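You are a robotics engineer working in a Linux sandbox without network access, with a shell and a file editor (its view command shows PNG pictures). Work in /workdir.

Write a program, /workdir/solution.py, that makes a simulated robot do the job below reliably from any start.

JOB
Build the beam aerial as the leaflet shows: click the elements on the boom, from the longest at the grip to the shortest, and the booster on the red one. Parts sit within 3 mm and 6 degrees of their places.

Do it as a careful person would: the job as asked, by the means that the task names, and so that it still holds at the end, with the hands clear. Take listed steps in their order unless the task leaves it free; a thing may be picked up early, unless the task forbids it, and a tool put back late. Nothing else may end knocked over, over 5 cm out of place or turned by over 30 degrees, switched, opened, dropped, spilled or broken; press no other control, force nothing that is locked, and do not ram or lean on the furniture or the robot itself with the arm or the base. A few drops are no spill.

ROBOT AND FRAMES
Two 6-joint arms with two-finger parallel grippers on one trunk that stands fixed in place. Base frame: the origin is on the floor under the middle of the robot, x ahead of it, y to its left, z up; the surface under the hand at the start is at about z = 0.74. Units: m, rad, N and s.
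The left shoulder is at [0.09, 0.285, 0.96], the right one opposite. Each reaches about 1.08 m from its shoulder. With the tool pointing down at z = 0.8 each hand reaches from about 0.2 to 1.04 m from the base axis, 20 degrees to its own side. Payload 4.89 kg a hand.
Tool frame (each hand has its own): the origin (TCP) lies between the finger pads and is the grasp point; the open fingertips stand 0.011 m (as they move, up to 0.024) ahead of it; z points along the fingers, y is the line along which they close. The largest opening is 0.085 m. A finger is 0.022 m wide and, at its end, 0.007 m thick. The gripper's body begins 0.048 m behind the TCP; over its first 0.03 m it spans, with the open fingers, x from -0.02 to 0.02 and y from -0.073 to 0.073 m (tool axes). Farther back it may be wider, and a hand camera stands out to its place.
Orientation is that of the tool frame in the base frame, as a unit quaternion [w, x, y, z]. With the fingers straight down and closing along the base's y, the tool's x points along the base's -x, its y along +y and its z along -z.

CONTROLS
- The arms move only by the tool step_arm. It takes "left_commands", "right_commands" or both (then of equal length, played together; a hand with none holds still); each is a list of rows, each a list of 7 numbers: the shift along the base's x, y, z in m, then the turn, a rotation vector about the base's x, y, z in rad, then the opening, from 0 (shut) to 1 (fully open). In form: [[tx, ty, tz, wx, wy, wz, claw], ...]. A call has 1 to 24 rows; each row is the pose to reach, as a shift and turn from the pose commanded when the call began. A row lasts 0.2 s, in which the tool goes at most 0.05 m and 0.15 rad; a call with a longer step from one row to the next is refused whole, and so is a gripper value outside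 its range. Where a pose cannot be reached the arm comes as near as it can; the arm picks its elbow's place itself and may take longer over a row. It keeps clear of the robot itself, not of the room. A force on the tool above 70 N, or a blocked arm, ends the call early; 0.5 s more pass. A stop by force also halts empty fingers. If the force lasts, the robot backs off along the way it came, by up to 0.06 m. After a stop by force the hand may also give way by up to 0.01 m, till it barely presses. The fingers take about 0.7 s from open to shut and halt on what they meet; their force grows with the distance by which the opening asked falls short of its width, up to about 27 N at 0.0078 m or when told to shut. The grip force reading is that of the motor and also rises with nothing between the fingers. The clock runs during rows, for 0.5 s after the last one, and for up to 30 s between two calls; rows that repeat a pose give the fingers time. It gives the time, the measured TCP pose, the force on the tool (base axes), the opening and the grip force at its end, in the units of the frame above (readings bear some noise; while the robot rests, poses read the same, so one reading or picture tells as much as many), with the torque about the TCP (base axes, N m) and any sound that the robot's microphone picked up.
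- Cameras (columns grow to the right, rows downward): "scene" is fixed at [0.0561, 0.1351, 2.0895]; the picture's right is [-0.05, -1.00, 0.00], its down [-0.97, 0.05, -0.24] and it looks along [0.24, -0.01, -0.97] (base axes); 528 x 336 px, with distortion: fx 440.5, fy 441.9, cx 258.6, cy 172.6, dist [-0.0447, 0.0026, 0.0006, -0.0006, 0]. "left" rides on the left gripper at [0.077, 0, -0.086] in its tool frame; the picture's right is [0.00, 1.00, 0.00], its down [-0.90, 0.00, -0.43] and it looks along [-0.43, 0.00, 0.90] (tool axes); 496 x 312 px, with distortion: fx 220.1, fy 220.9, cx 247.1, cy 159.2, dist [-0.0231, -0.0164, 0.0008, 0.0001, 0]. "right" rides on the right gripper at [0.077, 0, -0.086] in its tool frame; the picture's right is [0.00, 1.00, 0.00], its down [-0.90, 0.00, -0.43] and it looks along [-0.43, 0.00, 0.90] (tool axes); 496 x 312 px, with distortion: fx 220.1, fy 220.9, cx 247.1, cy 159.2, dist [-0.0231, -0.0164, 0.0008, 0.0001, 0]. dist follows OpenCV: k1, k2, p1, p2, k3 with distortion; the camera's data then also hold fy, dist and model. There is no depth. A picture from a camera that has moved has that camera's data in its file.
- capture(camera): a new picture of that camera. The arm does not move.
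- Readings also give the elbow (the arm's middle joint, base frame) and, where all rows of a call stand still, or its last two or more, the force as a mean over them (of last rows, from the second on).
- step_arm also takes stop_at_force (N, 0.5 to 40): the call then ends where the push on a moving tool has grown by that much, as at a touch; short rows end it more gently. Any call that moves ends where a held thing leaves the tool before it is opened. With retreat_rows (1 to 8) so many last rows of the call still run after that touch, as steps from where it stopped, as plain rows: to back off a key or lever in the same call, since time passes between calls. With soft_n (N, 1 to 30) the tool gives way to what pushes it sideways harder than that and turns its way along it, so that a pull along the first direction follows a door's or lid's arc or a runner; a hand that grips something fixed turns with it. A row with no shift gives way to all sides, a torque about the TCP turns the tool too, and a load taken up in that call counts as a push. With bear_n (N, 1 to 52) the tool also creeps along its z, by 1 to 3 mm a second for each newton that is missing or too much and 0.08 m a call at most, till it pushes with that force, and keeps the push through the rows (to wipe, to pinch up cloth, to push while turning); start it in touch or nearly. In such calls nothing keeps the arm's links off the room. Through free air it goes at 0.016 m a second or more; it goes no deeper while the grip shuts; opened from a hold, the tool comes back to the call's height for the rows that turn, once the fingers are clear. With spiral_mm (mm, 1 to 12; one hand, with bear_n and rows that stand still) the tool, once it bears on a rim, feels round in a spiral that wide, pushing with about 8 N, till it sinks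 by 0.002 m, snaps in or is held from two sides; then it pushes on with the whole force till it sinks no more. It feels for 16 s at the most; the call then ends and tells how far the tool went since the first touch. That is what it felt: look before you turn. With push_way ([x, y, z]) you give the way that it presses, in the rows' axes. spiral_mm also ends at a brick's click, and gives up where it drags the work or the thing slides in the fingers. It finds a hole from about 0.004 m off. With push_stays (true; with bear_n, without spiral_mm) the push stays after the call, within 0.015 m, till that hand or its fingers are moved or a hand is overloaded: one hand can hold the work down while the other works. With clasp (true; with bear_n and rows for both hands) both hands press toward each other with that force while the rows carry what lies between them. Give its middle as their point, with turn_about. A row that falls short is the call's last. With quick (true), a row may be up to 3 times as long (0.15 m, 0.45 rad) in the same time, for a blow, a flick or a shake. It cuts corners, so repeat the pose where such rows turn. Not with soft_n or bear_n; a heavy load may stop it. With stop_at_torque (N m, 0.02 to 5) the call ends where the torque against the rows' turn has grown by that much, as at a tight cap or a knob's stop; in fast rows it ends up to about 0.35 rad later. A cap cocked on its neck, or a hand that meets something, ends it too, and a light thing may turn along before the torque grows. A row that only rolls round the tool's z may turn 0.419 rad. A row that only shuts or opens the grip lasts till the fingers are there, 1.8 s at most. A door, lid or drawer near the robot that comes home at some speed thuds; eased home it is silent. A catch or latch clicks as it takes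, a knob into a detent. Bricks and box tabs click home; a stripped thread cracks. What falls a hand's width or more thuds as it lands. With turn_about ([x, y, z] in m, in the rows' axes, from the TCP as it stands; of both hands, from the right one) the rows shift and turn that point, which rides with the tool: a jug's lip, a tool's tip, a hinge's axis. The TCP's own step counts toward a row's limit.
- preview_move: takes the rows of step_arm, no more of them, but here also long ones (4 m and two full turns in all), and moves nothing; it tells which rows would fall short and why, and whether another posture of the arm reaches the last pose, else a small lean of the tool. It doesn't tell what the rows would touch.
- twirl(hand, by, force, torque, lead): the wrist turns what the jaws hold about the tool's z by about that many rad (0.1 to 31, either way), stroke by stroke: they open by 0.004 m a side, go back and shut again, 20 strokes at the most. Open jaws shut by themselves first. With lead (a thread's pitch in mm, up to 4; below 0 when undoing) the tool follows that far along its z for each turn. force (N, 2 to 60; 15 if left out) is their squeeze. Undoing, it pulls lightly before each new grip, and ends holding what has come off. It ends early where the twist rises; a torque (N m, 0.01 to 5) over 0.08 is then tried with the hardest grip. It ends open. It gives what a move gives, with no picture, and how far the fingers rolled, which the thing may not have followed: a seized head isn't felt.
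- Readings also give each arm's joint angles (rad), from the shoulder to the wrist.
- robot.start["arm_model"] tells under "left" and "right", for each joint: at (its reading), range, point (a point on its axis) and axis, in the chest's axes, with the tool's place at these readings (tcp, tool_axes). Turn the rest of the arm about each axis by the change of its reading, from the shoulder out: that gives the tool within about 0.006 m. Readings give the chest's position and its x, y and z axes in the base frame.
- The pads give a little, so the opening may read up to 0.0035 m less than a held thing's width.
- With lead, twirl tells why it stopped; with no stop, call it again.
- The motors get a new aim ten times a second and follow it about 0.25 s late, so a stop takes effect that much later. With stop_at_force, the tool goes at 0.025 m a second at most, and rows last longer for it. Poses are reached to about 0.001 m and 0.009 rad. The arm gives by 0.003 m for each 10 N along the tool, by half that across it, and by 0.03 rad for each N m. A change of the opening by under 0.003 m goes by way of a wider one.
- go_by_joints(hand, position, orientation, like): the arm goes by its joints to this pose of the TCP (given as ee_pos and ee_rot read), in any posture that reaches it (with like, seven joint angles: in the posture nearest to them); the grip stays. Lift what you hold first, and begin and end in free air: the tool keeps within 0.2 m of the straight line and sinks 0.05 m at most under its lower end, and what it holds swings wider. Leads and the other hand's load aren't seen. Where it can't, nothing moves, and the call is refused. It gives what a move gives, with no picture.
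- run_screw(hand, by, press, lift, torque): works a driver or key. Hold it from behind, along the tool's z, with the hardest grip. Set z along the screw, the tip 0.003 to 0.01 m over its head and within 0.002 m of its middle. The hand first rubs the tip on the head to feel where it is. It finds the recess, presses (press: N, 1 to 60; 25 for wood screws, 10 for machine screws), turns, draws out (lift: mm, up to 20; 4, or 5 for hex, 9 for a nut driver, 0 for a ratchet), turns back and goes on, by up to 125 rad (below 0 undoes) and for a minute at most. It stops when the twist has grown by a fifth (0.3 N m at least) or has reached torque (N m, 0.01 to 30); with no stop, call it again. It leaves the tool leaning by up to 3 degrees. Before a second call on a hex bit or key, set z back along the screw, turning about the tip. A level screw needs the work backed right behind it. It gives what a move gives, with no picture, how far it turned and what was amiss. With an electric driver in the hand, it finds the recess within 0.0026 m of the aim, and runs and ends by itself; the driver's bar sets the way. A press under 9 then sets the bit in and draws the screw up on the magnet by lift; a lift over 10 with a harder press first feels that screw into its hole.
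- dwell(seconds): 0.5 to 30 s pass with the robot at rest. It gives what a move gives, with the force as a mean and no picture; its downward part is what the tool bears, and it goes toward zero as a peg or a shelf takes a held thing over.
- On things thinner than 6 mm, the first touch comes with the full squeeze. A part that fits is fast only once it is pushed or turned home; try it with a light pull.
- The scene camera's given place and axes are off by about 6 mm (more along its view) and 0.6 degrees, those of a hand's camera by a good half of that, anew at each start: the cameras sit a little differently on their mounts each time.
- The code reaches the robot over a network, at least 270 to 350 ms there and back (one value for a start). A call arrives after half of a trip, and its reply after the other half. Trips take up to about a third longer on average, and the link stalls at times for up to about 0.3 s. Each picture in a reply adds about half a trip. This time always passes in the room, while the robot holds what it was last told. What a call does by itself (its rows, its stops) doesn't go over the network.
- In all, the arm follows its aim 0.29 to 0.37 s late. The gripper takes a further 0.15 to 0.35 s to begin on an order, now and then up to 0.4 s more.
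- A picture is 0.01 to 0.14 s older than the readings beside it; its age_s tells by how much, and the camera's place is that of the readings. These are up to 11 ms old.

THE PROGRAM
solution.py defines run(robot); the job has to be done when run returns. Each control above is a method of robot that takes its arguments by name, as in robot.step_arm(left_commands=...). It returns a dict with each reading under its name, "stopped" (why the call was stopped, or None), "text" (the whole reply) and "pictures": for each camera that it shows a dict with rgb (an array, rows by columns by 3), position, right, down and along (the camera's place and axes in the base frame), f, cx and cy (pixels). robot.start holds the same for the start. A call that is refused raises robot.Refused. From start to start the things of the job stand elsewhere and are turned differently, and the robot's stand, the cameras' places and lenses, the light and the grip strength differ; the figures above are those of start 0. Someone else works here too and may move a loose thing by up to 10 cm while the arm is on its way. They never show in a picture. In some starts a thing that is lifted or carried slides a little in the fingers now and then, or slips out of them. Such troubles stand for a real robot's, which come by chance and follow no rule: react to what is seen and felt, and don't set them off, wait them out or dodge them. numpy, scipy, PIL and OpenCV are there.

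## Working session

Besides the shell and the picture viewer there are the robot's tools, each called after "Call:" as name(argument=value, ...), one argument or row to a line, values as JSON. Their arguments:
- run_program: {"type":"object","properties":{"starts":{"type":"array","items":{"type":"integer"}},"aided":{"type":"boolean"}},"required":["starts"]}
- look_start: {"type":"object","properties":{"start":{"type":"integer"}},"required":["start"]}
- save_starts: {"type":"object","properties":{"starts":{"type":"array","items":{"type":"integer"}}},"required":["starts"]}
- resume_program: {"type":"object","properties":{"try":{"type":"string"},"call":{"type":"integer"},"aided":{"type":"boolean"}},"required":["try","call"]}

Start 0 reads:
clock: 0.0
left_ee_pos: [0.5678, 0.3941, 1.1079]
left_ee_rot: [0.0, 0.0, 1.0, 0.0]
left_ft_force: [0.2, 0.0, -0.4]
left_moment: [0.01, 0.02, 0.03]
left_finger_gap: 0.085
left_finger_force: 0.0
left_joint angles: [-0.216, 0.0, 0.0, 1.66, 1.66, 1.571, -0.216]
left_elbow: [0.0646, 0.4141, 1.3805]
right_ee_pos: [0.5555, -0.0749, 1.0407]
right_ee_rot: [0.0, 0.0, 1.0, 0.0]
right_ft_force: [0.5, -0.1, -0.5]
right_moment: [-0.02, -0.03, 0.01]
right_finger_gap: 0.085
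right_finger_force: 0.0
right_joint angles: [0.384, 0.253, 0.0, 1.545, 1.799, 1.571, 0.384]
right_elbow: [0.1545, -0.3732, 1.372]
chest position: [0.0001, -0.0003, 0.9601]
chest axes: [[1.0, 0.0, 0.0], [0.0, 1.0, 0.0], [0.0, 0.0, 1.0]]
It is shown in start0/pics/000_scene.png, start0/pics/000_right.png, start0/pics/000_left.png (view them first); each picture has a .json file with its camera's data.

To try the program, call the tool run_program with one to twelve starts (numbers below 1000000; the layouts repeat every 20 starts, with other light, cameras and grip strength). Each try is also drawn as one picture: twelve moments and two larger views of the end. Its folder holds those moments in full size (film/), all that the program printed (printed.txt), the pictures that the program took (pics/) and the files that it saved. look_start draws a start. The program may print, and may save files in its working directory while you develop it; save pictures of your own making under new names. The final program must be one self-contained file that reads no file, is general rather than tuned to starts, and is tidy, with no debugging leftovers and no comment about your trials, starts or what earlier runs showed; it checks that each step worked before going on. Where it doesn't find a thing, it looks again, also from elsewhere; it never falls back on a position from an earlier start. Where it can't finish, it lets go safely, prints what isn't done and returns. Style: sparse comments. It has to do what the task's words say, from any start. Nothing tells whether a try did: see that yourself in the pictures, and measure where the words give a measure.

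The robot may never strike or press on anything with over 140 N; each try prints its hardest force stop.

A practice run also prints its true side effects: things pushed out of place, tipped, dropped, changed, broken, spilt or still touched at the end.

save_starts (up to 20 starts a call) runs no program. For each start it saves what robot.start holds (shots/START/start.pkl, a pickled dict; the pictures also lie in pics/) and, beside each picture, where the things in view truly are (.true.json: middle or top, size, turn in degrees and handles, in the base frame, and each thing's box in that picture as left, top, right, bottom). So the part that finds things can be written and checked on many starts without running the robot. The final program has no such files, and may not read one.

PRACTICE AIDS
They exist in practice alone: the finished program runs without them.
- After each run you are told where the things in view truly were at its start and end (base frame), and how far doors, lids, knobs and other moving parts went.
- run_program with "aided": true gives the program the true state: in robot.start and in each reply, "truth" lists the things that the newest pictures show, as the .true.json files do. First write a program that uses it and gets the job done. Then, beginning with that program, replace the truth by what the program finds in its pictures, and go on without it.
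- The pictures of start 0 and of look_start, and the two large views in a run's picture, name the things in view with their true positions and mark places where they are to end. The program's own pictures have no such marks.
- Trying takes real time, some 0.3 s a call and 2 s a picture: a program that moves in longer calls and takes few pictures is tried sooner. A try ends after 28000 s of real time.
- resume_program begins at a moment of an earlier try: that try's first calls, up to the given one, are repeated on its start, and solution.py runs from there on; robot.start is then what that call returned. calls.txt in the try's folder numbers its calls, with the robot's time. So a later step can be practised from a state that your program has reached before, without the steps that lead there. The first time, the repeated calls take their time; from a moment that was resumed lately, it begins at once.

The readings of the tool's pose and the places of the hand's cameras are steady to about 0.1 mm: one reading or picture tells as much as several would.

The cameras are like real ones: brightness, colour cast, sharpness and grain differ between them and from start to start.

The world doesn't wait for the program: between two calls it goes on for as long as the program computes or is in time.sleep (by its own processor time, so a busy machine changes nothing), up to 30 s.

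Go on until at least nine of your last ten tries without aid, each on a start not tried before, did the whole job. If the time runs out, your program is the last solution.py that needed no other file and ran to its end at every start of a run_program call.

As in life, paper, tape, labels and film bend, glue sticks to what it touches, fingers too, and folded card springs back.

```bash
cd /workdir; ls -laR . | head -50; cat start0/pics/*.json; nproc; free -g; python3 -V
```

```text
.:
total 16
drwxr-xr-x  4 agent agent 4096 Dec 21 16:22 .
drwxr-xr-x 22 root  root  4096 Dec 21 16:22 ..
drwxr-xr-x  2 agent agent 4096 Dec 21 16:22 pics
drwxr-xr-x  3 agent agent 4096 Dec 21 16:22 start0

./pics:
total 8
drwxr-xr-x 2 agent agent 4096 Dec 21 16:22 .
drwxr-xr-x 4 agent agent 4096 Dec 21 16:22 ..

./start0:
total 12
drwxr-xr-x 3 agent agent 4096 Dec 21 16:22 .
drwxr-xr-x 4 agent agent 4096 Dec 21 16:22 ..
drwxr-xr-x 2 agent agent 4096 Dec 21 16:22 pics

./start0/pics:
total 680
drwxr-xr-x 2 agent agent   4096 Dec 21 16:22 .
drwxr-xr-x 3 agent agent   4096 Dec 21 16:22 ..
-rw-r--r-- 1 agent agent    274 Jan  1  1970 000_left.json
-rw-r--r-- 1 agent agent 204326 Jan  1  1970 000_left.png
-rw-r--r-- 1 agent agent    274 Jan  1  1970 000_right.json
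-rw-r--r-- 1 agent agent 214645 Jan  1  1970 000_right.png
-rw-r--r-- 1 agent agent    276 Jan  1  1970 000_scene.json
-rw-r--r-- 1 agent agent 251044 Jan  1  1970 000_scene.png
{"position": [0.4907, 0.3943, 1.1931], "right": [0.0005, 1.0, 0.0022], "down": [0.9026, -0.0014, 0.4305], "along": [0.4305, 0.0018, -0.9026], "f": 220.1, "cx": 247.1, "cy": 159.2, "fy": 220.9, "dist": [-0.0231, -0.0164, 0.0008, 0.0001, 0], "model": "radial", "age_s": 0.048}{"position": [0.4794, -0.0742, 1.128], "right": [0.0004, 1.0, 0.0022], "down": [0.9024, -0.0013, 0.4308], "along": [0.4308, 0.0018, -0.9024], "f": 220.1, "cx": 247.1, "cy": 159.2, "fy": 220.9, "dist": [-0.0231, -0.0164, 0.0008, 0.0001, 0], "model": "radial", "age_s": 0.022}{"position": [0.0561, 0.1351, 2.0895], "right": [-0.0543, -0.9985, 0.0], "down": [-0.9685, 0.0527, -0.2433], "along": [0.2429, -0.0132, -0.97], "f": 440.5, "cx": 258.6, "cy": 172.6, "fy": 441.9, "dist": [-0.0447, 0.0026, 0.0006, -0.0006, 0], "model": "radial", "age_s": 0.018}2
               total        used        free      shared  buff/cache   available
Mem:               3           0           3           0           0           3
Swap:              0           0           0
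Python 3.13.15
```

View /workdir/start0/pics/000_scene.png

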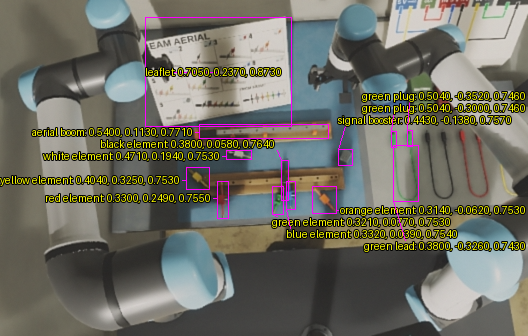

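View /workdir/start0/pics/000_right.png

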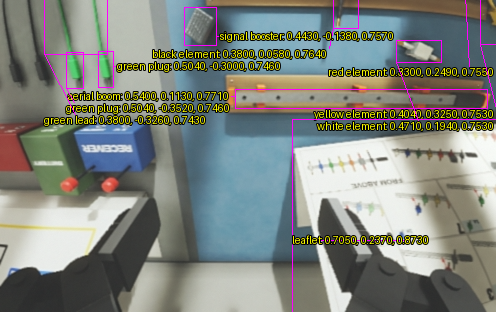

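View /workdir/start0/pics/000_left.png

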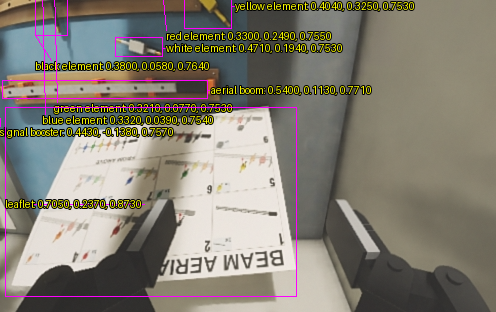

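Call:
save_starts(
  starts=[0,1,2,3,4,5,6,7,8,9,10,11,12,13,14,15,16,17,18,19],
)

```text
shots/0: start.pkl, pics/000_scene.true.json, pics/000_right.true.json, pics/000_left.true.json
shots/1: start.pkl, pics/000_scene.true.json, pics/000_right.true.json, pics/000_left.true.json
shots/2: start.pkl, pics/000_scene.true.json, pics/000_right.true.json, pics/000_left.true.json
shots/3: start.pkl, pics/000_scene.true.json, pics/000_right.true.json, pics/000_left.true.json
shots/4: start.pkl, pics/000_scene.true.json, pics/000_right.true.json, pics/000_left.true.json
shots/5: start.pkl, pics/000_scene.true.json, pics/000_right.true.json, pics/000_left.true.json
shots/6: start.pkl, pics/000_scene.true.json, pics/000_right.true.json, pics/000_left.true.json
shots/7: start.pkl, pics/000_scene.true.json, pics/000_right.true.json, pics/000_left.true.json
shots/8: start.pkl, pics/000_scene.true.json, pics/000_right.true.json, pics/000_left.true.json
shots/9: start.pkl, pics/000_scene.true.json, pics/000_right.true.json, pics/000_left.true.json
shots/10: start.pkl, pics/000_scene.true.json, pics/000_right.true.json, pics/000_left.true.json
shots/11: start.pkl, pics/000_scene.true.json, pics/000_right.true.json, pics/000_left.true.json
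shots/12: start.pkl, pics/000_scene.true.json, pics/000_right.true.json, pics/000_left.true.json
shots/13: start.pkl, pics/000_scene.true.json, pics/000_right.true.json, pics/000_left.true.json
shots/14: start.pkl, pics/000_scene.true.json, pics/000_right.true.json, pics/000_left.true.json
shots/15: start.pkl, pics/000_scene.true.json, pics/000_right.true.json, pics/000_left.true.json
shots/16: start.pkl, pics/000_scene.true.json, pics/000_right.true.json, pics/000_left.true.json
shots/17: start.pkl, pics/000_scene.true.json, pics/000_right.true.json, pics/000_left.true.json
shots/18: start.pkl, pics/000_scene.true.json, pics/000_right.true.json, pics/000_left.true.json
shots/19: start.pkl, pics/000_scene.true.json, pics/000_right.true.json, pics/000_left.true.json
```

```bash
cd /workdir; ls -la shots/0 shots/0/pics; cat shots/0/pics/000_scene.true.json; echo; python3 -c "
import pickle
d=pickle.load(open('shots/0/start.pkl','rb'))
for k,v in d.items():
    if k=='pictures':
        for c,p in v.items(): print(c,{a:(b if a!='rgb' else b.shape) for a,b in p.items()})
    else: print(k,v)
"; pip list 2>/dev/null
```

```text
shots/0:
total 1444
drwxr-xr-x  3 agent agent    4096 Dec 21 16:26 .
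drwxr-xr-x 22 agent agent    4096 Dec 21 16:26 ..
drwxr-xr-x  2 agent agent    4096 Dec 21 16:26 pics
-rw-r--r--  1 agent agent 1465712 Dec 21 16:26 start.pkl

shots/0/pics:
total 648
drwxr-xr-x 2 agent agent   4096 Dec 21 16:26 .
drwxr-xr-x 3 agent agent   4096 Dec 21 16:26 ..
-rw-r--r-- 1 agent agent    274 Jan  1  1970 000_left.json
-rw-r--r-- 1 agent agent 191854 Jan  1  1970 000_left.png
-rw-r--r-- 1 agent agent   2182 Jan  1  1970 000_left.true.json
-rw-r--r-- 1 agent agent    274 Jan  1  1970 000_right.json
-rw-r--r-- 1 agent agent 200729 Jan  1  1970 000_right.png
-rw-r--r-- 1 agent agent   2212 Jan  1  1970 000_right.true.json
-rw-r--r-- 1 agent agent    276 Jan  1  1970 000_scene.json
-rw-r--r-- 1 agent agent 233116 Jan  1  1970 000_scene.png
-rw-r--r-- 1 agent agent   2316 Jan  1  1970 000_scene.true.json
{"time_s": 0.0, "things": [{"name": "black element", "centre": [0.38, 0.058, 0.764], "size": [0.018, 0.126, 0.027], "yaw": -91.0, "tilt": 0, "foot_top_z": [0.751, 0.778], "box": [281, 160, 288, 200]}, {"name": "red element", "centre": [0.33, 0.249, 0.755], "size": [0.024, 0.114, 0.031], "yaw": -180.0, "tilt": 90, "foot_top_z": [0.731, 0.779], "box": [217, 181, 228, 218]}, {"name": "orange element", "centre": [0.314, -0.062, 0.753], "size": [0.018, 0.106, 0.027], "yaw": -53.0, "tilt": 0, "foot_top_z": [0.74, 0.767], "box": [312, 186, 336, 213]}, {"name": "yellow element", "centre": [0.404, 0.325, 0.753], "size": [0.018, 0.1, 0.027], "yaw": 134.0, "tilt": 0, "foot_top_z": [0.74, 0.767], "box": [186, 167, 209, 189]}, {"name": "green element", "centre": [0.321, 0.077, 0.753], "size": [0.018, 0.094, 0.027], "yaw": -115.0, "tilt": 180, "foot_top_z": [0.74, 0.767], "box": [272, 186, 283, 214]}, {"name": "blue element", "centre": [0.332, 0.039, 0.754], "size": [0.018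, 0.088, 0.027], "yaw": -35.0, "tilt": 101, "foot_top_z": [0.732, 0.777], "box": [286, 181, 295, 209]}, {"name": "white element", "centre": [0.471, 0.194, 0.753], "size": [0.018, 0.082, 0.027], "yaw": 162.0, "tilt": 0, "foot_top_z": [0.74, 0.767], "box": [226, 150, 251, 159]}, {"name": "signal booster", "centre": [0.443, -0.138, 0.757], "size": [0.028, 0.038, 0.033], "yaw": 58.0, "tilt": 0, "foot_top_z": [0.74, 0.773], "box": [338, 149, 352, 165]}, {"name": "aerial boom", "centre": [0.54, 0.113, 0.771], "size": [0.406, 0.022, 0.022], "yaw": -90.0, "tilt": 0, "foot_top_z": [0.76, 0.782], "box": [199, 124, 328, 138]}, {"name": "leaflet", "centre": [0.705, 0.237, 0.873], "size": [0.42, 0.193, 0.265], "yaw": -82.0, "tilt": 0, "foot_top_z": [0.74, 1.005], "box": [145, 17, 291, 126]}, {"name": "green plug", "centre": [0.504, -0.3, 0.746], "size": [0.012, 0.012, 0.044], "yaw": -90.0, "tilt": 90, "foot_top_z": [0.74, 0.752], "box": [391, 131, 396, 147]}, {"name": "green plug", "centre": [0.504, -0.352, 0.746], "size": [0.012, 0.012, 0.044], "yaw": -90.0, "tilt": 90, "foot_top_z": [0.74, 0.752], "box": [407, 130, 412, 146]}, {"name": "green lead", "centre": [0.38, -0.326, 0.743], "corners": [[0.307, -0.306, 0.742], [0.307, -0.346, 0.742], [0.474, -0.352, 0.746], [0.474, -0.3, 0.746]], "top_z": 0.746, "box": [393, 145, 418, 201]}]}
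stopped None
text clock: 0.0
left_ee_pos: [0.5678, 0.3941, 1.1079]
left_ee_rot: [0.0, 0.0, 1.0, 0.0]
left_ft_force: [0.2, 0.0, -0.4]
left_moment: [0.01, 0.02, 0.03]
left_finger_gap: 0.085
left_finger_force: 0.0
left_joint angles: [-0.216, 0.0, 0.0, 1.66, 1.66, 1.571, -0.216]
left_elbow: [0.0646, 0.4141, 1.3805]
right_ee_pos: [0.5555, -0.0749, 1.0407]
right_ee_rot: [0.0, 0.0, 1.0, 0.0]
right_ft_force: [0.5, -0.1, -0.5]
right_moment: [-0.02, -0.03, 0.01]
right_finger_gap: 0.085
right_finger_force: 0.0
right_joint angles: [0.384, 0.253, 0.0, 1.545, 1.799, 1.571, 0.384]
right_elbow: [0.1545, -0.3732, 1.372]
chest position: [0.0001, -0.0003, 0.9601]
chest axes: [[1.0, 0.0, 0.0], [0.0, 1.0, 0.0], [0.0, 0.0, 1.0]]
clock 0.0
left_ee_pos [0.5678, 0.3941, 1.1079]
left_ee_rot [0.0, 0.0, 1.0, 0.0]
left_ft_force [0.2, 0.0, -0.4]
left_moment [0.01, 0.02, 0.03]
left_finger_gap 0.085
left_finger_force 0.0
left_joint angles [-0.216, 0.0, 0.0, 1.66, 1.66, 1.571, -0.216]
left_elbow [0.0646, 0.4141, 1.3805]
right_ee_pos [0.5555, -0.0749, 1.0407]
right_ee_rot [0.0, 0.0, 1.0, 0.0]
right_ft_force [0.5, -0.1, -0.5]
right_moment [-0.02, -0.03, 0.01]
right_finger_gap 0.085
right_finger_force 0.0
right_joint angles [0.384, 0.253, 0.0, 1.545, 1.799, 1.571, 0.384]
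right_elbow [0.1545, -0.3732, 1.372]
chest position [0.0001, -0.0003, 0.9601]
chest axes [[1.0, 0.0, 0.0], [0.0, 1.0, 0.0], [0.0, 0.0, 1.0]]
scene {'position': array([0.0561, 0.1351, 2.0895]), 'right': array([-0.0543, -0.9985,  0.    ]), 'down': array([-0.9685,  0.0527, -0.2433]), 'along': array([ 0.2429, -0.0132, -0.97  ]), 'f': 440.5, 'cx': 258.6, 'cy': 172.6, 'fy': 441.9, 'dist': array([-0.0447,  0.0026,  0.0006, -0.0006,  0.    ]), 'model': 'radial', 'age_s': 0.018, 'rgb': (336, 528, 3)}
right {'position': array([ 0.4794, -0.0742,  1.128 ]), 'right': array([4.0e-04, 1.0e+00, 2.2e-03]), 'down': array([ 0.9024, -0.0013,  0.4308]), 'along': array([ 0.4308,  0.0018, -0.9024]), 'f': 220.1, 'cx': 247.1, 'cy': 159.2, 'fy': 220.9, 'dist': array([-0.0231, -0.0164,  0.0008,  0.0001,  0.    ]), 'model': 'radial', 'age_s': 0.022, 'rgb': (312, 496, 3)}
left {'position': array([0.4907, 0.3943, 1.1931]), 'right': array([5.0e-04, 1.0e+00, 2.2e-03]), 'down': array([ 0.9026, -0.0014,  0.4305]), 'along': array([ 0.4305,  0.0018, -0.9026]), 'f': 220.1, 'cx': 247.1, 'cy': 159.2, 'fy': 220.9, 'dist': array([-0.0231, -0.0164,  0.0008,  0.0001,  0.    ]), 'model': 'radial', 'age_s': 0.048, 'rgb': (312, 496, 3)}
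arm_model {'left': {'at': [-0.21572, 0.00017, 0.0, 1.66016, 1.66033, 1.5708, -0.21572], 'range': [[-2.96706, 2.96706], [-1.65806, 1.95477], [0.0, 0.0], [0.03491, 2.86234], [-1.15192, 4.76475], [-2.96706, 2.96706], [-3.05433, 3.05433]], 'point': [[0.06, 0.42, 0.0], [0.0896, 0.2852, 0.0], [0.0896, 0.2852, 0.0], [0.0616, 0.4132, 0.425], [0.443, 0.4968, 0.3899], [0.4702, 0.3727, 0.3899], [0.5678, 0.3941, 0.2899]], 'axis': [[0.0, 0.0, -1.0], [-0.2141, 0.9768, 0.0], [0.0, 0.0, 0.0], [-0.2141, 0.9768, 0.0], [0.2141, -0.9768, 0.0], [0.9768, 0.2141, -0.0001], [0.0, 0.0, 1.0]], 'slides': [False, False, False, False, False, False, False], 'tcp': [0.5678, 0.3941, 0.1479], 'tool_axes': [[-1.0, 0.0, 0.0], [0.0, 1.0, 0.0], [0.0, 0.0, -1.0]]}, 'right': {'at': [0.3845, 0.25395, 0.0, 1.54444, 1.79891, 1.57097, 0.38432], 'range': [[-2.96706, 2.96706], [-1.65806, 1.95477], [0.0, 0.0], [0.03491, 2.86234], [-1.15192, 4.76475], [-2.96706, 2.96706], [-3.05433, 3.05433]], 'point': [[0.06, -0.42, 0.0], [0.0082, -0.2921, 0.0], [0.0082, -0.2921, 0.0], [0.1564, -0.3735, 0.4114], [0.5104, -0.2302, 0.3229], [0.4627, -0.1125, 0.3229], [0.5555, -0.075, 0.223]], 'axis': [[0.0, 0.0, 1.0], [-0.3751, 0.927, 0.0], [0.0, 0.0, 0.0], [-0.3751, 0.927, 0.0], [0.3751, -0.927, 0.0], [-0.927, -0.3751, -0.0004], [0.0005, 0.0001, -1.0]], 'slides': [False, False, False, False, False, False, False], 'tcp': [0.5555, -0.075, 0.0809], 'tool_axes': [[-1.0, -0.0001, -0.0005], [-0.0001, 1.0, 0.0001], [0.0005, 0.0001, -1.0]]}}
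```

```bash
cd /workdir; mkdir -p v; cat > up.py <<'E'
import sys,cv2
# up.py in out scale [x0 y0 x1 y1] 
a=cv2.imread(sys.argv[1]); s=float(sys.argv[3])
if len(sys.argv)>4:
    x0,y0,x1,y1=map(int,sys.argv[4:8]); a=a[y0:y1,x0:x1]
if len(sys.argv)>8: a=a[::-1,::-1]
cv2.imwrite(sys.argv[2],cv2.resize(a,None,fx=s,fy=s,interpolation=cv2.INTER_CUBIC))
E
python3 up.py shots/0/pics/000_scene.png v/a.png 5 130 0 400 240
python3 up.py shots/0/pics/000_left.png v/b.png 4 0 0 320 312 1
python3 -c "
import json
for s in range(20):
    d=json.load(open(f'shots/{s}/pics/000_scene.true.json'))
    print('---',s)
    for t in d['things']:
        if 'lead' in t['name'] or 'plug' in t['name']: continue
        print('  ',t['name'],t['centre'],t.get('size'),t.get('yaw'),t.get('tilt'),t.get('foot_top_z'),{k:v for k,v in t.items() if k not in('name','centre','size','yaw','tilt','foot_top_z','box')})
"
```

```text
--- 0
   black element [0.38, 0.058, 0.764] [0.018, 0.126, 0.027] -91.0 0 [0.751, 0.778] {}
   red element [0.33, 0.249, 0.755] [0.024, 0.114, 0.031] -180.0 90 [0.731, 0.779] {}
   orange element [0.314, -0.062, 0.753] [0.018, 0.106, 0.027] -53.0 0 [0.74, 0.767] {}
   yellow element [0.404, 0.325, 0.753] [0.018, 0.1, 0.027] 134.0 0 [0.74, 0.767] {}
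   green element [0.321, 0.077, 0.753] [0.018, 0.094, 0.027] -115.0 180 [0.74, 0.767] {}
   blue element [0.332, 0.039, 0.754] [0.018, 0.088, 0.027] -35.0 101 [0.732, 0.777] {}
   white element [0.471, 0.194, 0.753] [0.018, 0.082, 0.027] 162.0 0 [0.74, 0.767] {}
   signal booster [0.443, -0.138, 0.757] [0.028, 0.038, 0.033] 58.0 0 [0.74, 0.773] {}
   aerial boom [0.54, 0.113, 0.771] [0.406, 0.022, 0.022] -90.0 0 [0.76, 0.782] {}
   leaflet [0.705, 0.237, 0.873] [0.42, 0.193, 0.265] -82.0 0 [0.74, 1.005] {}
--- 1
   black element [0.38, 0.058, 0.764] [0.018, 0.126, 0.027] -90.0 0 [0.751, 0.778] {}
   red element [0.38, 0.214, 0.766] [0.024, 0.114, 0.031] -90.0 0 [0.751, 0.782] {}
   orange element [0.331, -0.028, 0.753] [0.018, 0.106, 0.027] -165.0 0 [0.74, 0.767] {}
   yellow element [0.456, 0.305, 0.753] [0.018, 0.1, 0.027] 28.0 0 [0.74, 0.767] {}
   green element [0.455, 0.098, 0.753] [0.018, 0.094, 0.027] -90.0 0 [0.74, 0.767] {}
   blue element [0.453, 0.02, 0.753] [0.018, 0.088, 0.027] 83.0 0 [0.74, 0.767] {}
   white element [0.315, 0.134, 0.753] [0.018, 0.082, 0.027] 116.0 0 [0.74, 0.767] {}
   signal booster [0.361, -0.125, 0.763] [0.028, 0.038, 0.033] -166.0 0 [0.746, 0.779] {}
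   aerial boom [0.54, 0.113, 0.771] [0.406, 0.022, 0.022] -90.0 0 [0.76, 0.782] {}
   leaflet [0.785, 0.05, 0.873] [0.42, 0.193, 0.265] -97.0 0 [0.74, 1.005] {}
--- 2
   black element [0.43, 0.108, 0.764] [0.018, 0.126, 0.027] -90.0 0 [0.751, 0.778] {}
   red element [0.43, 0.264, 0.766] [0.024, 0.114, 0.031] -90.0 0 [0.751, 0.782] {}
   orange element [0.43, 0.004, 0.764] [0.018, 0.106, 0.027] -90.0 0 [0.751, 0.778] {}
   yellow element [0.435, 0.385, 0.749] [0.018, 0.1, 0.027] 67.0 90 [0.74, 0.758] {}
   green element [0.43, 0.16, 0.764] [0.018, 0.094, 0.027] -90.0 0 [0.751, 0.778] {}
   blue element [0.523, 0.021, 0.753] [0.018, 0.088, 0.027] -14.0 0 [0.74, 0.767] {}
   white element [0.516, 0.22, 0.753] [0.018, 0.082, 0.027] 4.0 0 [0.74, 0.767] {}
   signal booster [0.339, -0.069, 0.757] [0.028, 0.038, 0.033] -146.0 0 [0.74, 0.773] {}
   aerial boom [0.59, 0.163, 0.771] [0.406, 0.022, 0.022] -90.0 0 [0.76, 0.782] {}
   leaflet [0.844, 0.222, 0.873] [0.42, 0.193, 0.265] -88.0 0 [0.74, 1.005] {}
--- 3
   black element [0.48, 0.158, 0.764] [0.018, 0.126, 0.027] -90.0 0 [0.751, 0.778] {}
   red element [0.48, 0.314, 0.766] [0.024, 0.114, 0.031] -90.0 0 [0.751, 0.782] {}
   orange element [0.524, 0.02, 0.753] [0.018, 0.106, 0.027] 3.0 0 [0.74, 0.767] {}
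   yellow element [0.569, 0.366, 0.753] [0.018, 0.1, 0.027] 5.0 0 [0.74, 0.767] {}
   green element [0.48, 0.21, 0.764] [0.018, 0.094, 0.027] -90.0 0 [0.751, 0.778] {}
   blue element [0.417, 0.111, 0.753] [0.018, 0.088, 0.027] 66.0 0 [0.74, 0.767] {}
   white element [0.48, 0.262, 0.764] [0.018, 0.082, 0.027] -90.0 0 [0.751, 0.778] {}
   signal booster [0.413, 0.0, 0.757] [0.028, 0.038, 0.033] -78.0 0 [0.74, 0.773] {}
   aerial boom [0.64, 0.213, 0.771] [0.406, 0.022, 0.022] -90.0 0 [0.76, 0.782] {}
   leaflet [0.837, 0.23, 0.873] [0.42, 0.193, 0.265] -90.0 0 [0.74, 1.005] {}
--- 4
   black element [0.28, 0.054, 0.753] [0.018, 0.126, 0.027] 93.0 17 [0.727, 0.779] {}
   red element [0.33, 0.214, 0.766] [0.024, 0.114, 0.031] -90.0 0 [0.751, 0.782] {}
   orange element [0.385, -0.071, 0.753] [0.018, 0.106, 0.027] -167.0 0 [0.74, 0.767] {}
   yellow element [0.3, 0.337, 0.749] [0.018, 0.1, 0.027] -39.0 90 [0.74, 0.758] {}
   green element [0.422, 0.101, 0.753] [0.018, 0.094, 0.027] -125.0 0 [0.74, 0.767] {}
   blue element [0.33, 0.006, 0.764] [0.018, 0.088, 0.027] -90.0 0 [0.751, 0.778] {}
   white element [0.33, 0.162, 0.764] [0.018, 0.082, 0.027] -90.0 0 [0.751, 0.778] {}
   signal booster [0.342, -0.154, 0.757] [0.028, 0.038, 0.033] 93.0 0 [0.74, 0.773] {}
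   leaflet [0.63, 0.118, 0.873] [0.42, 0.193, 0.265] -91.0 0 [0.74, 1.005] {}
   aerial boom [0.49, 0.113, 0.771] [0.406, 0.022, 0.022] -90.0 0 [0.76, 0.782] {}
--- 5
   black element [0.434, 0.122, 0.753] [0.018, 0.126, 0.027] -92.0 13 [0.726, 0.781] {}
   red element [0.48, 0.264, 0.766] [0.024, 0.114, 0.031] -90.0 0 [0.751, 0.782] {}
   orange element [0.48, 0.004, 0.764] [0.018, 0.106, 0.027] -90.0 0 [0.751, 0.778] {}
   yellow element [0.54, 0.312, 0.753] [0.018, 0.1, 0.027] -78.0 17 [0.725, 0.781] {}
   green element [0.48, 0.16, 0.764] [0.018, 0.094, 0.027] -90.0 0 [0.751, 0.778] {}
   blue element [0.54, 0.039, 0.749] [0.018, 0.088, 0.027] 112.0 90 [0.74, 0.758] {}
   white element [0.48, 0.212, 0.764] [0.018, 0.082, 0.027] -90.0 0 [0.751, 0.778] {}
   signal booster [0.457, -0.111, 0.754] [0.028, 0.038, 0.033] 95.0 90 [0.74, 0.768] {}
   aerial boom [0.64, 0.163, 0.771] [0.406, 0.022, 0.022] -90.0 0 [0.76, 0.782] {}
   leaflet [0.774, 0.274, 0.873] [0.42, 0.193, 0.265] -88.0 0 [0.74, 1.005] {}
--- 6
   black element [0.231, 0.054, 0.753] [0.018, 0.126, 0.027] 12.0 0 [0.74, 0.767] {}
   red element [0.422, 0.217, 0.755] [0.024, 0.114, 0.031] 16.0 0 [0.74, 0.771] {}
   orange element [0.394, -0.021, 0.753] [0.018, 0.106, 0.027] 53.0 0 [0.74, 0.767] {}
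   yellow element [0.287, 0.34, 0.749] [0.018, 0.1, 0.027] 115.0 90 [0.74, 0.758] {}
   green element [0.379, 0.076, 0.753] [0.018, 0.094, 0.027] 95.0 18 [0.726, 0.781] {}
   blue element [0.283, 0.038, 0.753] [0.018, 0.088, 0.027] 5.0 0 [0.74, 0.767] {}
   white element [0.273, 0.164, 0.753] [0.018, 0.082, 0.027] 106.0 19 [0.727, 0.779] {}
   signal booster [0.264, -0.077, 0.757] [0.028, 0.038, 0.033] 19.0 0 [0.74, 0.773] {}
   leaflet [0.722, 0.143, 0.873] [0.42, 0.193, 0.265] -97.0 0 [0.74, 1.005] {}
   aerial boom [0.49, 0.113, 0.771] [0.406, 0.022, 0.022] -90.0 0 [0.76, 0.782] {}
--- 7
   black element [0.269, 0.027, 0.753] [0.018, 0.126, 0.027] 14.0 0 [0.74, 0.767] {}
   red element [0.33, 0.214, 0.766] [0.024, 0.114, 0.031] -90.0 0 [0.751, 0.782] {}
   orange element [0.27, -0.121, 0.753] [0.018, 0.106, 0.027] 4.0 0 [0.74, 0.767] {}
   yellow element [0.269, 0.286, 0.753] [0.018, 0.1, 0.027] 116.0 0 [0.74, 0.767] {}
   green element [0.39, 0.104, 0.753] [0.018, 0.094, 0.027] -25.0 180 [0.74, 0.767] {}
   blue element [0.399, -0.025, 0.753] [0.018, 0.088, 0.027] -94.0 0 [0.74, 0.767] {}
   white element [0.243, 0.153, 0.753] [0.018, 0.082, 0.027] 102.0 0 [0.74, 0.767] {}
   signal booster [0.37, -0.161, 0.757] [0.028, 0.038, 0.033] -147.0 0 [0.74, 0.773] {}
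   leaflet [0.725, 0.099, 0.873] [0.42, 0.193, 0.265] -104.0 0 [0.74, 1.005] {}
   aerial boom [0.49, 0.113, 0.771] [0.406, 0.022, 0.022] -90.0 0 [0.76, 0.782] {}
--- 8
   black element [0.43, 0.058, 0.764] [0.018, 0.126, 0.027] -90.0 0 [0.751, 0.778] {}
   red element [0.489, 0.228, 0.755] [0.024, 0.114, 0.031] -84.0 18 [0.728, 0.782] {}
   orange element [0.387, -0.009, 0.756] [0.018, 0.106, 0.027] 171.0 91 [0.734, 0.778] {}
   yellow element [0.357, 0.27, 0.753] [0.018, 0.1, 0.027] -89.0 0 [0.74, 0.767] {}
   green element [0.48, 0.106, 0.753] [0.018, 0.094, 0.027] -81.0 18 [0.726, 0.781] {}
   blue element [0.43, 0.007, 0.764] [0.018, 0.088, 0.027] -95.0 0 [0.751, 0.778] {}
   white element [0.356, 0.166, 0.753] [0.018, 0.082, 0.027] 41.0 0 [0.74, 0.767] {}
   signal booster [0.343, -0.132, 0.757] [0.028, 0.038, 0.033] 56.0 0 [0.74, 0.773] {}
   leaflet [0.763, 0.025, 0.873] [0.42, 0.193, 0.265] -99.0 0 [0.74, 1.005] {}
   aerial boom [0.59, 0.113, 0.771] [0.406, 0.022, 0.022] -90.0 0 [0.76, 0.782] {}
--- 9
   black element [0.38, 0.158, 0.764] [0.018, 0.126, 0.027] -90.0 0 [0.751, 0.778] {}
   red element [0.334, 0.317, 0.755] [0.024, 0.114, 0.031] 91.0 15 [0.725, 0.785] {}
   orange element [0.456, 0.057, 0.753] [0.018, 0.106, 0.027] 73.0 0 [0.74, 0.767] {}
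   yellow element [0.319, 0.414, 0.753] [0.018, 0.1, 0.027] 33.0 0 [0.74, 0.767] {}
   green element [0.38, 0.21, 0.764] [0.018, 0.094, 0.027] -90.0 0 [0.751, 0.778] {}
   blue element [0.292, 0.091, 0.753] [0.018, 0.088, 0.027] -66.0 0 [0.74, 0.767] {}
   white element [0.324, 0.258, 0.753] [0.018, 0.082, 0.027] 104.0 0 [0.74, 0.767] {}
   signal booster [0.408, -0.007, 0.763] [0.028, 0.038, 0.033] 18.0 0 [0.746, 0.779] {}
   aerial boom [0.54, 0.213, 0.771] [0.406, 0.022, 0.022] -90.0 0 [0.76, 0.782] {}
   leaflet [0.718, 0.304, 0.873] [0.42, 0.193, 0.265] -85.0 0 [0.74, 1.005] {}
--- 10
   black element [0.461, 0.049, 0.753] [0.018, 0.126, 0.027] -3.0 0 [0.74, 0.767] {}
   red element [0.38, 0.214, 0.766] [0.024, 0.114, 0.031] -90.0 0 [0.751, 0.782] {}
   orange element [0.461, -0.086, 0.753] [0.018, 0.106, 0.027] 84.0 0 [0.74, 0.767] {}
   yellow element [0.468, 0.317, 0.753] [0.018, 0.1, 0.027] -151.0 180 [0.74, 0.767] {}
   green element [0.38, 0.11, 0.764] [0.018, 0.094, 0.027] -90.0 0 [0.751, 0.778] {}
   blue element [0.329, 0.026, 0.753] [0.018, 0.088, 0.027] -91.0 19 [0.726, 0.78] {}
   white element [0.38, 0.162, 0.764] [0.018, 0.082, 0.027] -90.0 0 [0.751, 0.778] {}
   signal booster [0.356, -0.174, 0.757] [0.028, 0.038, 0.033] 81.0 0 [0.74, 0.773] {}
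   aerial boom [0.54, 0.113, 0.771] [0.406, 0.022, 0.022] -90.0 0 [0.76, 0.782] {}
   leaflet [0.789, 0.078, 0.873] [0.42, 0.193, 0.265] -94.0 0 [0.74, 1.005] {}
--- 11
   black element [0.43, 0.058, 0.764] [0.018, 0.126, 0.027] -90.0 0 [0.751, 0.778] {}
   red element [0.43, 0.214, 0.766] [0.024, 0.114, 0.031] -90.0 0 [0.751, 0.782] {}
   orange element [0.43, -0.046, 0.764] [0.018, 0.106, 0.027] -90.0 0 [0.751, 0.778] {}
   yellow element [0.386, 0.306, 0.753] [0.018, 0.1, 0.027] 144.0 107 [0.74, 0.765] {}
   green element [0.473, 0.091, 0.755] [0.018, 0.094, 0.027] 147.0 99 [0.732, 0.778] {}
   blue element [0.478, -0.005, 0.753] [0.018, 0.088, 0.027] -89.0 19 [0.726, 0.78] {}
   white element [0.364, 0.175, 0.753] [0.018, 0.082, 0.027] 90.0 0 [0.74, 0.767] {}
   signal booster [0.496, -0.109, 0.757] [0.028, 0.038, 0.033] 170.0 0 [0.74, 0.773] {}
   aerial boom [0.59, 0.113, 0.771] [0.406, 0.022, 0.022] -90.0 0 [0.76, 0.782] {}
   leaflet [0.794, 0.212, 0.873] [0.42, 0.193, 0.265] -103.0 0 [0.74, 1.005] {}
--- 12
   black element [0.38, 0.058, 0.764] [0.018, 0.126, 0.027] -90.0 0 [0.751, 0.778] {}
   red element [0.446, 0.264, 0.752] [0.024, 0.114, 0.031] -133.0 90 [0.74, 0.764] {}
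   orange element [0.3, -0.008, 0.753] [0.018, 0.106, 0.027] 49.0 0 [0.74, 0.767] {}
   yellow element [0.302, 0.31, 0.753] [0.018, 0.1, 0.027] 30.0 0 [0.74, 0.767] {}
   green element [0.311, 0.103, 0.753] [0.018, 0.094, 0.027] -91.0 18 [0.726, 0.781] {}
   blue element [0.427, 0.022, 0.752] [0.018, 0.088, 0.027] -18.0 93 [0.733, 0.771] {}
   white element [0.38, 0.162, 0.764] [0.018, 0.082, 0.027] -90.0 0 [0.751, 0.778] {}
   signal booster [0.381, -0.146, 0.757] [0.028, 0.038, 0.033] 119.0 0 [0.74, 0.773] {}
   aerial boom [0.54, 0.113, 0.771] [0.406, 0.022, 0.022] -90.0 0 [0.76, 0.782] {}
   leaflet [0.76, 0.113, 0.873] [0.42, 0.193, 0.265] -86.0 0 [0.74, 1.005] {}
--- 13
   black element [0.415, 0.077, 0.753] [0.018, 0.126, 0.027] 3.0 0 [0.74, 0.767] {}
   red element [0.33, 0.214, 0.766] [0.024, 0.114, 0.031] -90.0 0 [0.751, 0.782] {}
   orange element [0.33, -0.046, 0.764] [0.018, 0.106, 0.027] -90.0 0 [0.751, 0.778] {}
   yellow element [0.299, 0.347, 0.753] [0.018, 0.1, 0.027] 110.0 0 [0.74, 0.767] {}
   green element [0.265, 0.122, 0.753] [0.018, 0.094, 0.027] -98.0 0 [0.74, 0.767] {}
   blue element [0.33, 0.006, 0.764] [0.018, 0.088, 0.027] -90.0 0 [0.751, 0.778] {}
   white element [0.33, 0.162, 0.764] [0.018, 0.082, 0.027] -90.0 0 [0.751, 0.778] {}
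   signal booster [0.428, -0.072, 0.757] [0.028, 0.038, 0.033] 119.0 0 [0.74, 0.773] {}
   aerial boom [0.49, 0.113, 0.771] [0.406, 0.022, 0.022] -90.0 0 [0.76, 0.782] {}
   leaflet [0.714, 0.185, 0.873] [0.42, 0.193, 0.265] -86.0 0 [0.74, 1.005] {}
--- 14
   black element [0.461, 0.025, 0.753] [0.018, 0.126, 0.027] -178.0 0 [0.74, 0.767] {}
   red element [0.38, 0.214, 0.766] [0.024, 0.114, 0.031] -90.0 0 [0.751, 0.782] {}
   orange element [0.38, -0.046, 0.764] [0.018, 0.106, 0.027] -90.0 0 [0.751, 0.778] {}
   yellow element [0.303, 0.257, 0.753] [0.018, 0.1, 0.027] -80.0 0 [0.74, 0.767] {}
   green element [0.38, 0.11, 0.764] [0.018, 0.094, 0.027] -90.0 0 [0.751, 0.778] {}
   blue element [0.38, 0.006, 0.764] [0.018, 0.088, 0.027] -90.0 0 [0.751, 0.778] {}
   white element [0.38, 0.162, 0.764] [0.018, 0.082, 0.027] -90.0 0 [0.751, 0.778] {}
   signal booster [0.394, -0.159, 0.754] [0.028, 0.038, 0.033] 96.0 90 [0.74, 0.768] {}
   leaflet [0.736, 0.11, 0.873] [0.42, 0.193, 0.265] -110.0 0 [0.74, 1.005] {}
   aerial boom [0.54, 0.113, 0.771] [0.406, 0.022, 0.022] -90.0 0 [0.76, 0.782] {}
--- 15
   black element [0.48, 0.158, 0.764] [0.018, 0.126, 0.027] -90.0 0 [0.751, 0.778] {}
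   red element [0.421, 0.297, 0.755] [0.024, 0.114, 0.031] 86.0 19 [0.728, 0.782] {}
   orange element [0.419, 0.028, 0.753] [0.018, 0.106, 0.027] 9.0 0 [0.74, 0.767] {}
   yellow element [0.534, 0.428, 0.753] [0.018, 0.1, 0.027] -115.0 0 [0.74, 0.767] {}
   green element [0.431, 0.224, 0.754] [0.018, 0.094, 0.027] -18.0 100 [0.732, 0.776] {}
   blue element [0.48, 0.106, 0.764] [0.018, 0.088, 0.027] -90.0 0 [0.751, 0.778] {}
   white element [0.58, 0.238, 0.753] [0.018, 0.082, 0.027] -161.0 0 [0.74, 0.767] {}
   signal booster [0.485, -0.045, 0.757] [0.028, 0.038, 0.033] -106.0 0 [0.74, 0.773] {}
   aerial boom [0.64, 0.213, 0.771] [0.406, 0.022, 0.022] -90.0 0 [0.76, 0.782] {}
   leaflet [0.82, 0.325, 0.873] [0.42, 0.193, 0.265] -84.0 0 [0.74, 1.005] {}
--- 16
   black element [0.38, 0.058, 0.764] [0.018, 0.126, 0.027] -90.0 0 [0.751, 0.778] {}
   red element [0.38, 0.214, 0.766] [0.024, 0.114, 0.031] -90.0 0 [0.751, 0.782] {}
   orange element [0.38, -0.046, 0.764] [0.018, 0.106, 0.027] -90.0 0 [0.751, 0.778] {}
   yellow element [0.426, 0.286, 0.753] [0.018, 0.1, 0.027] -60.0 17 [0.725, 0.781] {}
   green element [0.284, 0.073, 0.753] [0.018, 0.094, 0.027] -176.0 0 [0.74, 0.767] {}
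   blue element [0.38, 0.006, 0.764] [0.018, 0.088, 0.027] -90.0 0 [0.751, 0.778] {}
   white element [0.404, 0.144, 0.759] [0.018, 0.082, 0.027] -13.0 0 [0.746, 0.773] {}
   signal booster [0.348, -0.154, 0.757] [0.028, 0.038, 0.033] 69.0 0 [0.74, 0.773] {}
   aerial boom [0.54, 0.113, 0.771] [0.406, 0.022, 0.022] -90.0 0 [0.76, 0.782] {}
   leaflet [0.702, 0.201, 0.873] [0.42, 0.193, 0.265] -93.0 0 [0.74, 1.005] {}
   wiring chart [0.829, -0.49, 0.903] [0.42, 0.193, 0.325] -90.0 0 [0.74, 1.065] {}
--- 17
   black element [0.459, 0.043, 0.753] [0.018, 0.126, 0.027] -4.0 0 [0.74, 0.767] {}
   red element [0.332, 0.251, 0.755] [0.024, 0.114, 0.031] 5.0 92 [0.73, 0.78] {}
   orange element [0.298, -0.071, 0.753] [0.018, 0.106, 0.027] 44.0 0 [0.74, 0.767] {}
   yellow element [0.327, 0.301, 0.753] [0.018, 0.1, 0.027] -98.0 0 [0.74, 0.767] {}
   green element [0.38, 0.11, 0.764] [0.018, 0.094, 0.027] -90.0 0 [0.751, 0.778] {}
   blue element [0.38, 0.006, 0.764] [0.018, 0.088, 0.027] -90.0 0 [0.751, 0.778] {}
   white element [0.38, 0.162, 0.764] [0.018, 0.082, 0.027] -90.0 0 [0.751, 0.778] {}
   signal booster [0.448, -0.142, 0.757] [0.028, 0.038, 0.033] 40.0 0 [0.74, 0.773] {}
   leaflet [0.766, -0.006, 0.873] [0.42, 0.193, 0.265] -88.0 0 [0.74, 1.005] {}
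   aerial boom [0.54, 0.113, 0.771] [0.406, 0.022, 0.022] -90.0 0 [0.76, 0.782] {}
--- 18
   black element [0.48, 0.108, 0.764] [0.018, 0.126, 0.027] -90.0 0 [0.751, 0.778] {}
   red element [0.551, 0.269, 0.752] [0.024, 0.114, 0.031] 21.0 90 [0.74, 0.764] {}
   orange element [0.559, -0.02, 0.753] [0.018, 0.106, 0.027] 108.0 0 [0.74, 0.767] {}
   yellow element [0.49, 0.379, 0.753] [0.018, 0.1, 0.027] -176.0 0 [0.74, 0.767] {}
   green element [0.48, 0.16, 0.764] [0.018, 0.094, 0.027] -90.0 0 [0.751, 0.778] {}
   blue element [0.546, 0.068, 0.753] [0.018, 0.088, 0.027] -96.0 0 [0.74, 0.767] {}
   white element [0.421, 0.238, 0.749] [0.018, 0.082, 0.027] 70.0 90 [0.74, 0.758] {}
   signal booster [0.467, -0.096, 0.755] [0.028, 0.038, 0.033] 26.0 26 [0.732, 0.778] {}
   leaflet [0.84, 0.227, 0.873] [0.42, 0.193, 0.265] -78.0 0 [0.74, 1.005] {}
   aerial boom [0.64, 0.163, 0.771] [0.406, 0.022, 0.022] -90.0 0 [0.76, 0.782] {}
--- 19
   black element [0.48, 0.108, 0.764] [0.018, 0.126, 0.027] -90.0 0 [0.751, 0.778] {}
   red element [0.48, 0.264, 0.766] [0.024, 0.114, 0.031] -90.0 0 [0.751, 0.782] {}
   orange element [0.506, 0.017, 0.759] [0.018, 0.106, 0.027] 176.0 0 [0.746, 0.773] {}
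   yellow element [0.497, 0.375, 0.749] [0.018, 0.1, 0.027] 73.0 90 [0.74, 0.758] {}
   green element [0.555, 0.16, 0.749] [0.018, 0.094, 0.027] 153.0 90 [0.74, 0.758] {}
   blue element [0.382, 0.004, 0.753] [0.018, 0.088, 0.027] 2.0 180 [0.74, 0.767] {}
   white element [0.398, 0.215, 0.753] [0.018, 0.082, 0.027] 68.0 0 [0.74, 0.767] {}
   signal booster [0.46, -0.096, 0.757] [0.028, 0.038, 0.033] -45.0 0 [0.74, 0.773] {}
   aerial boom [0.64, 0.163, 0.771] [0.406, 0.022, 0.022] -90.0 0 [0.76, 0.782] {}
```

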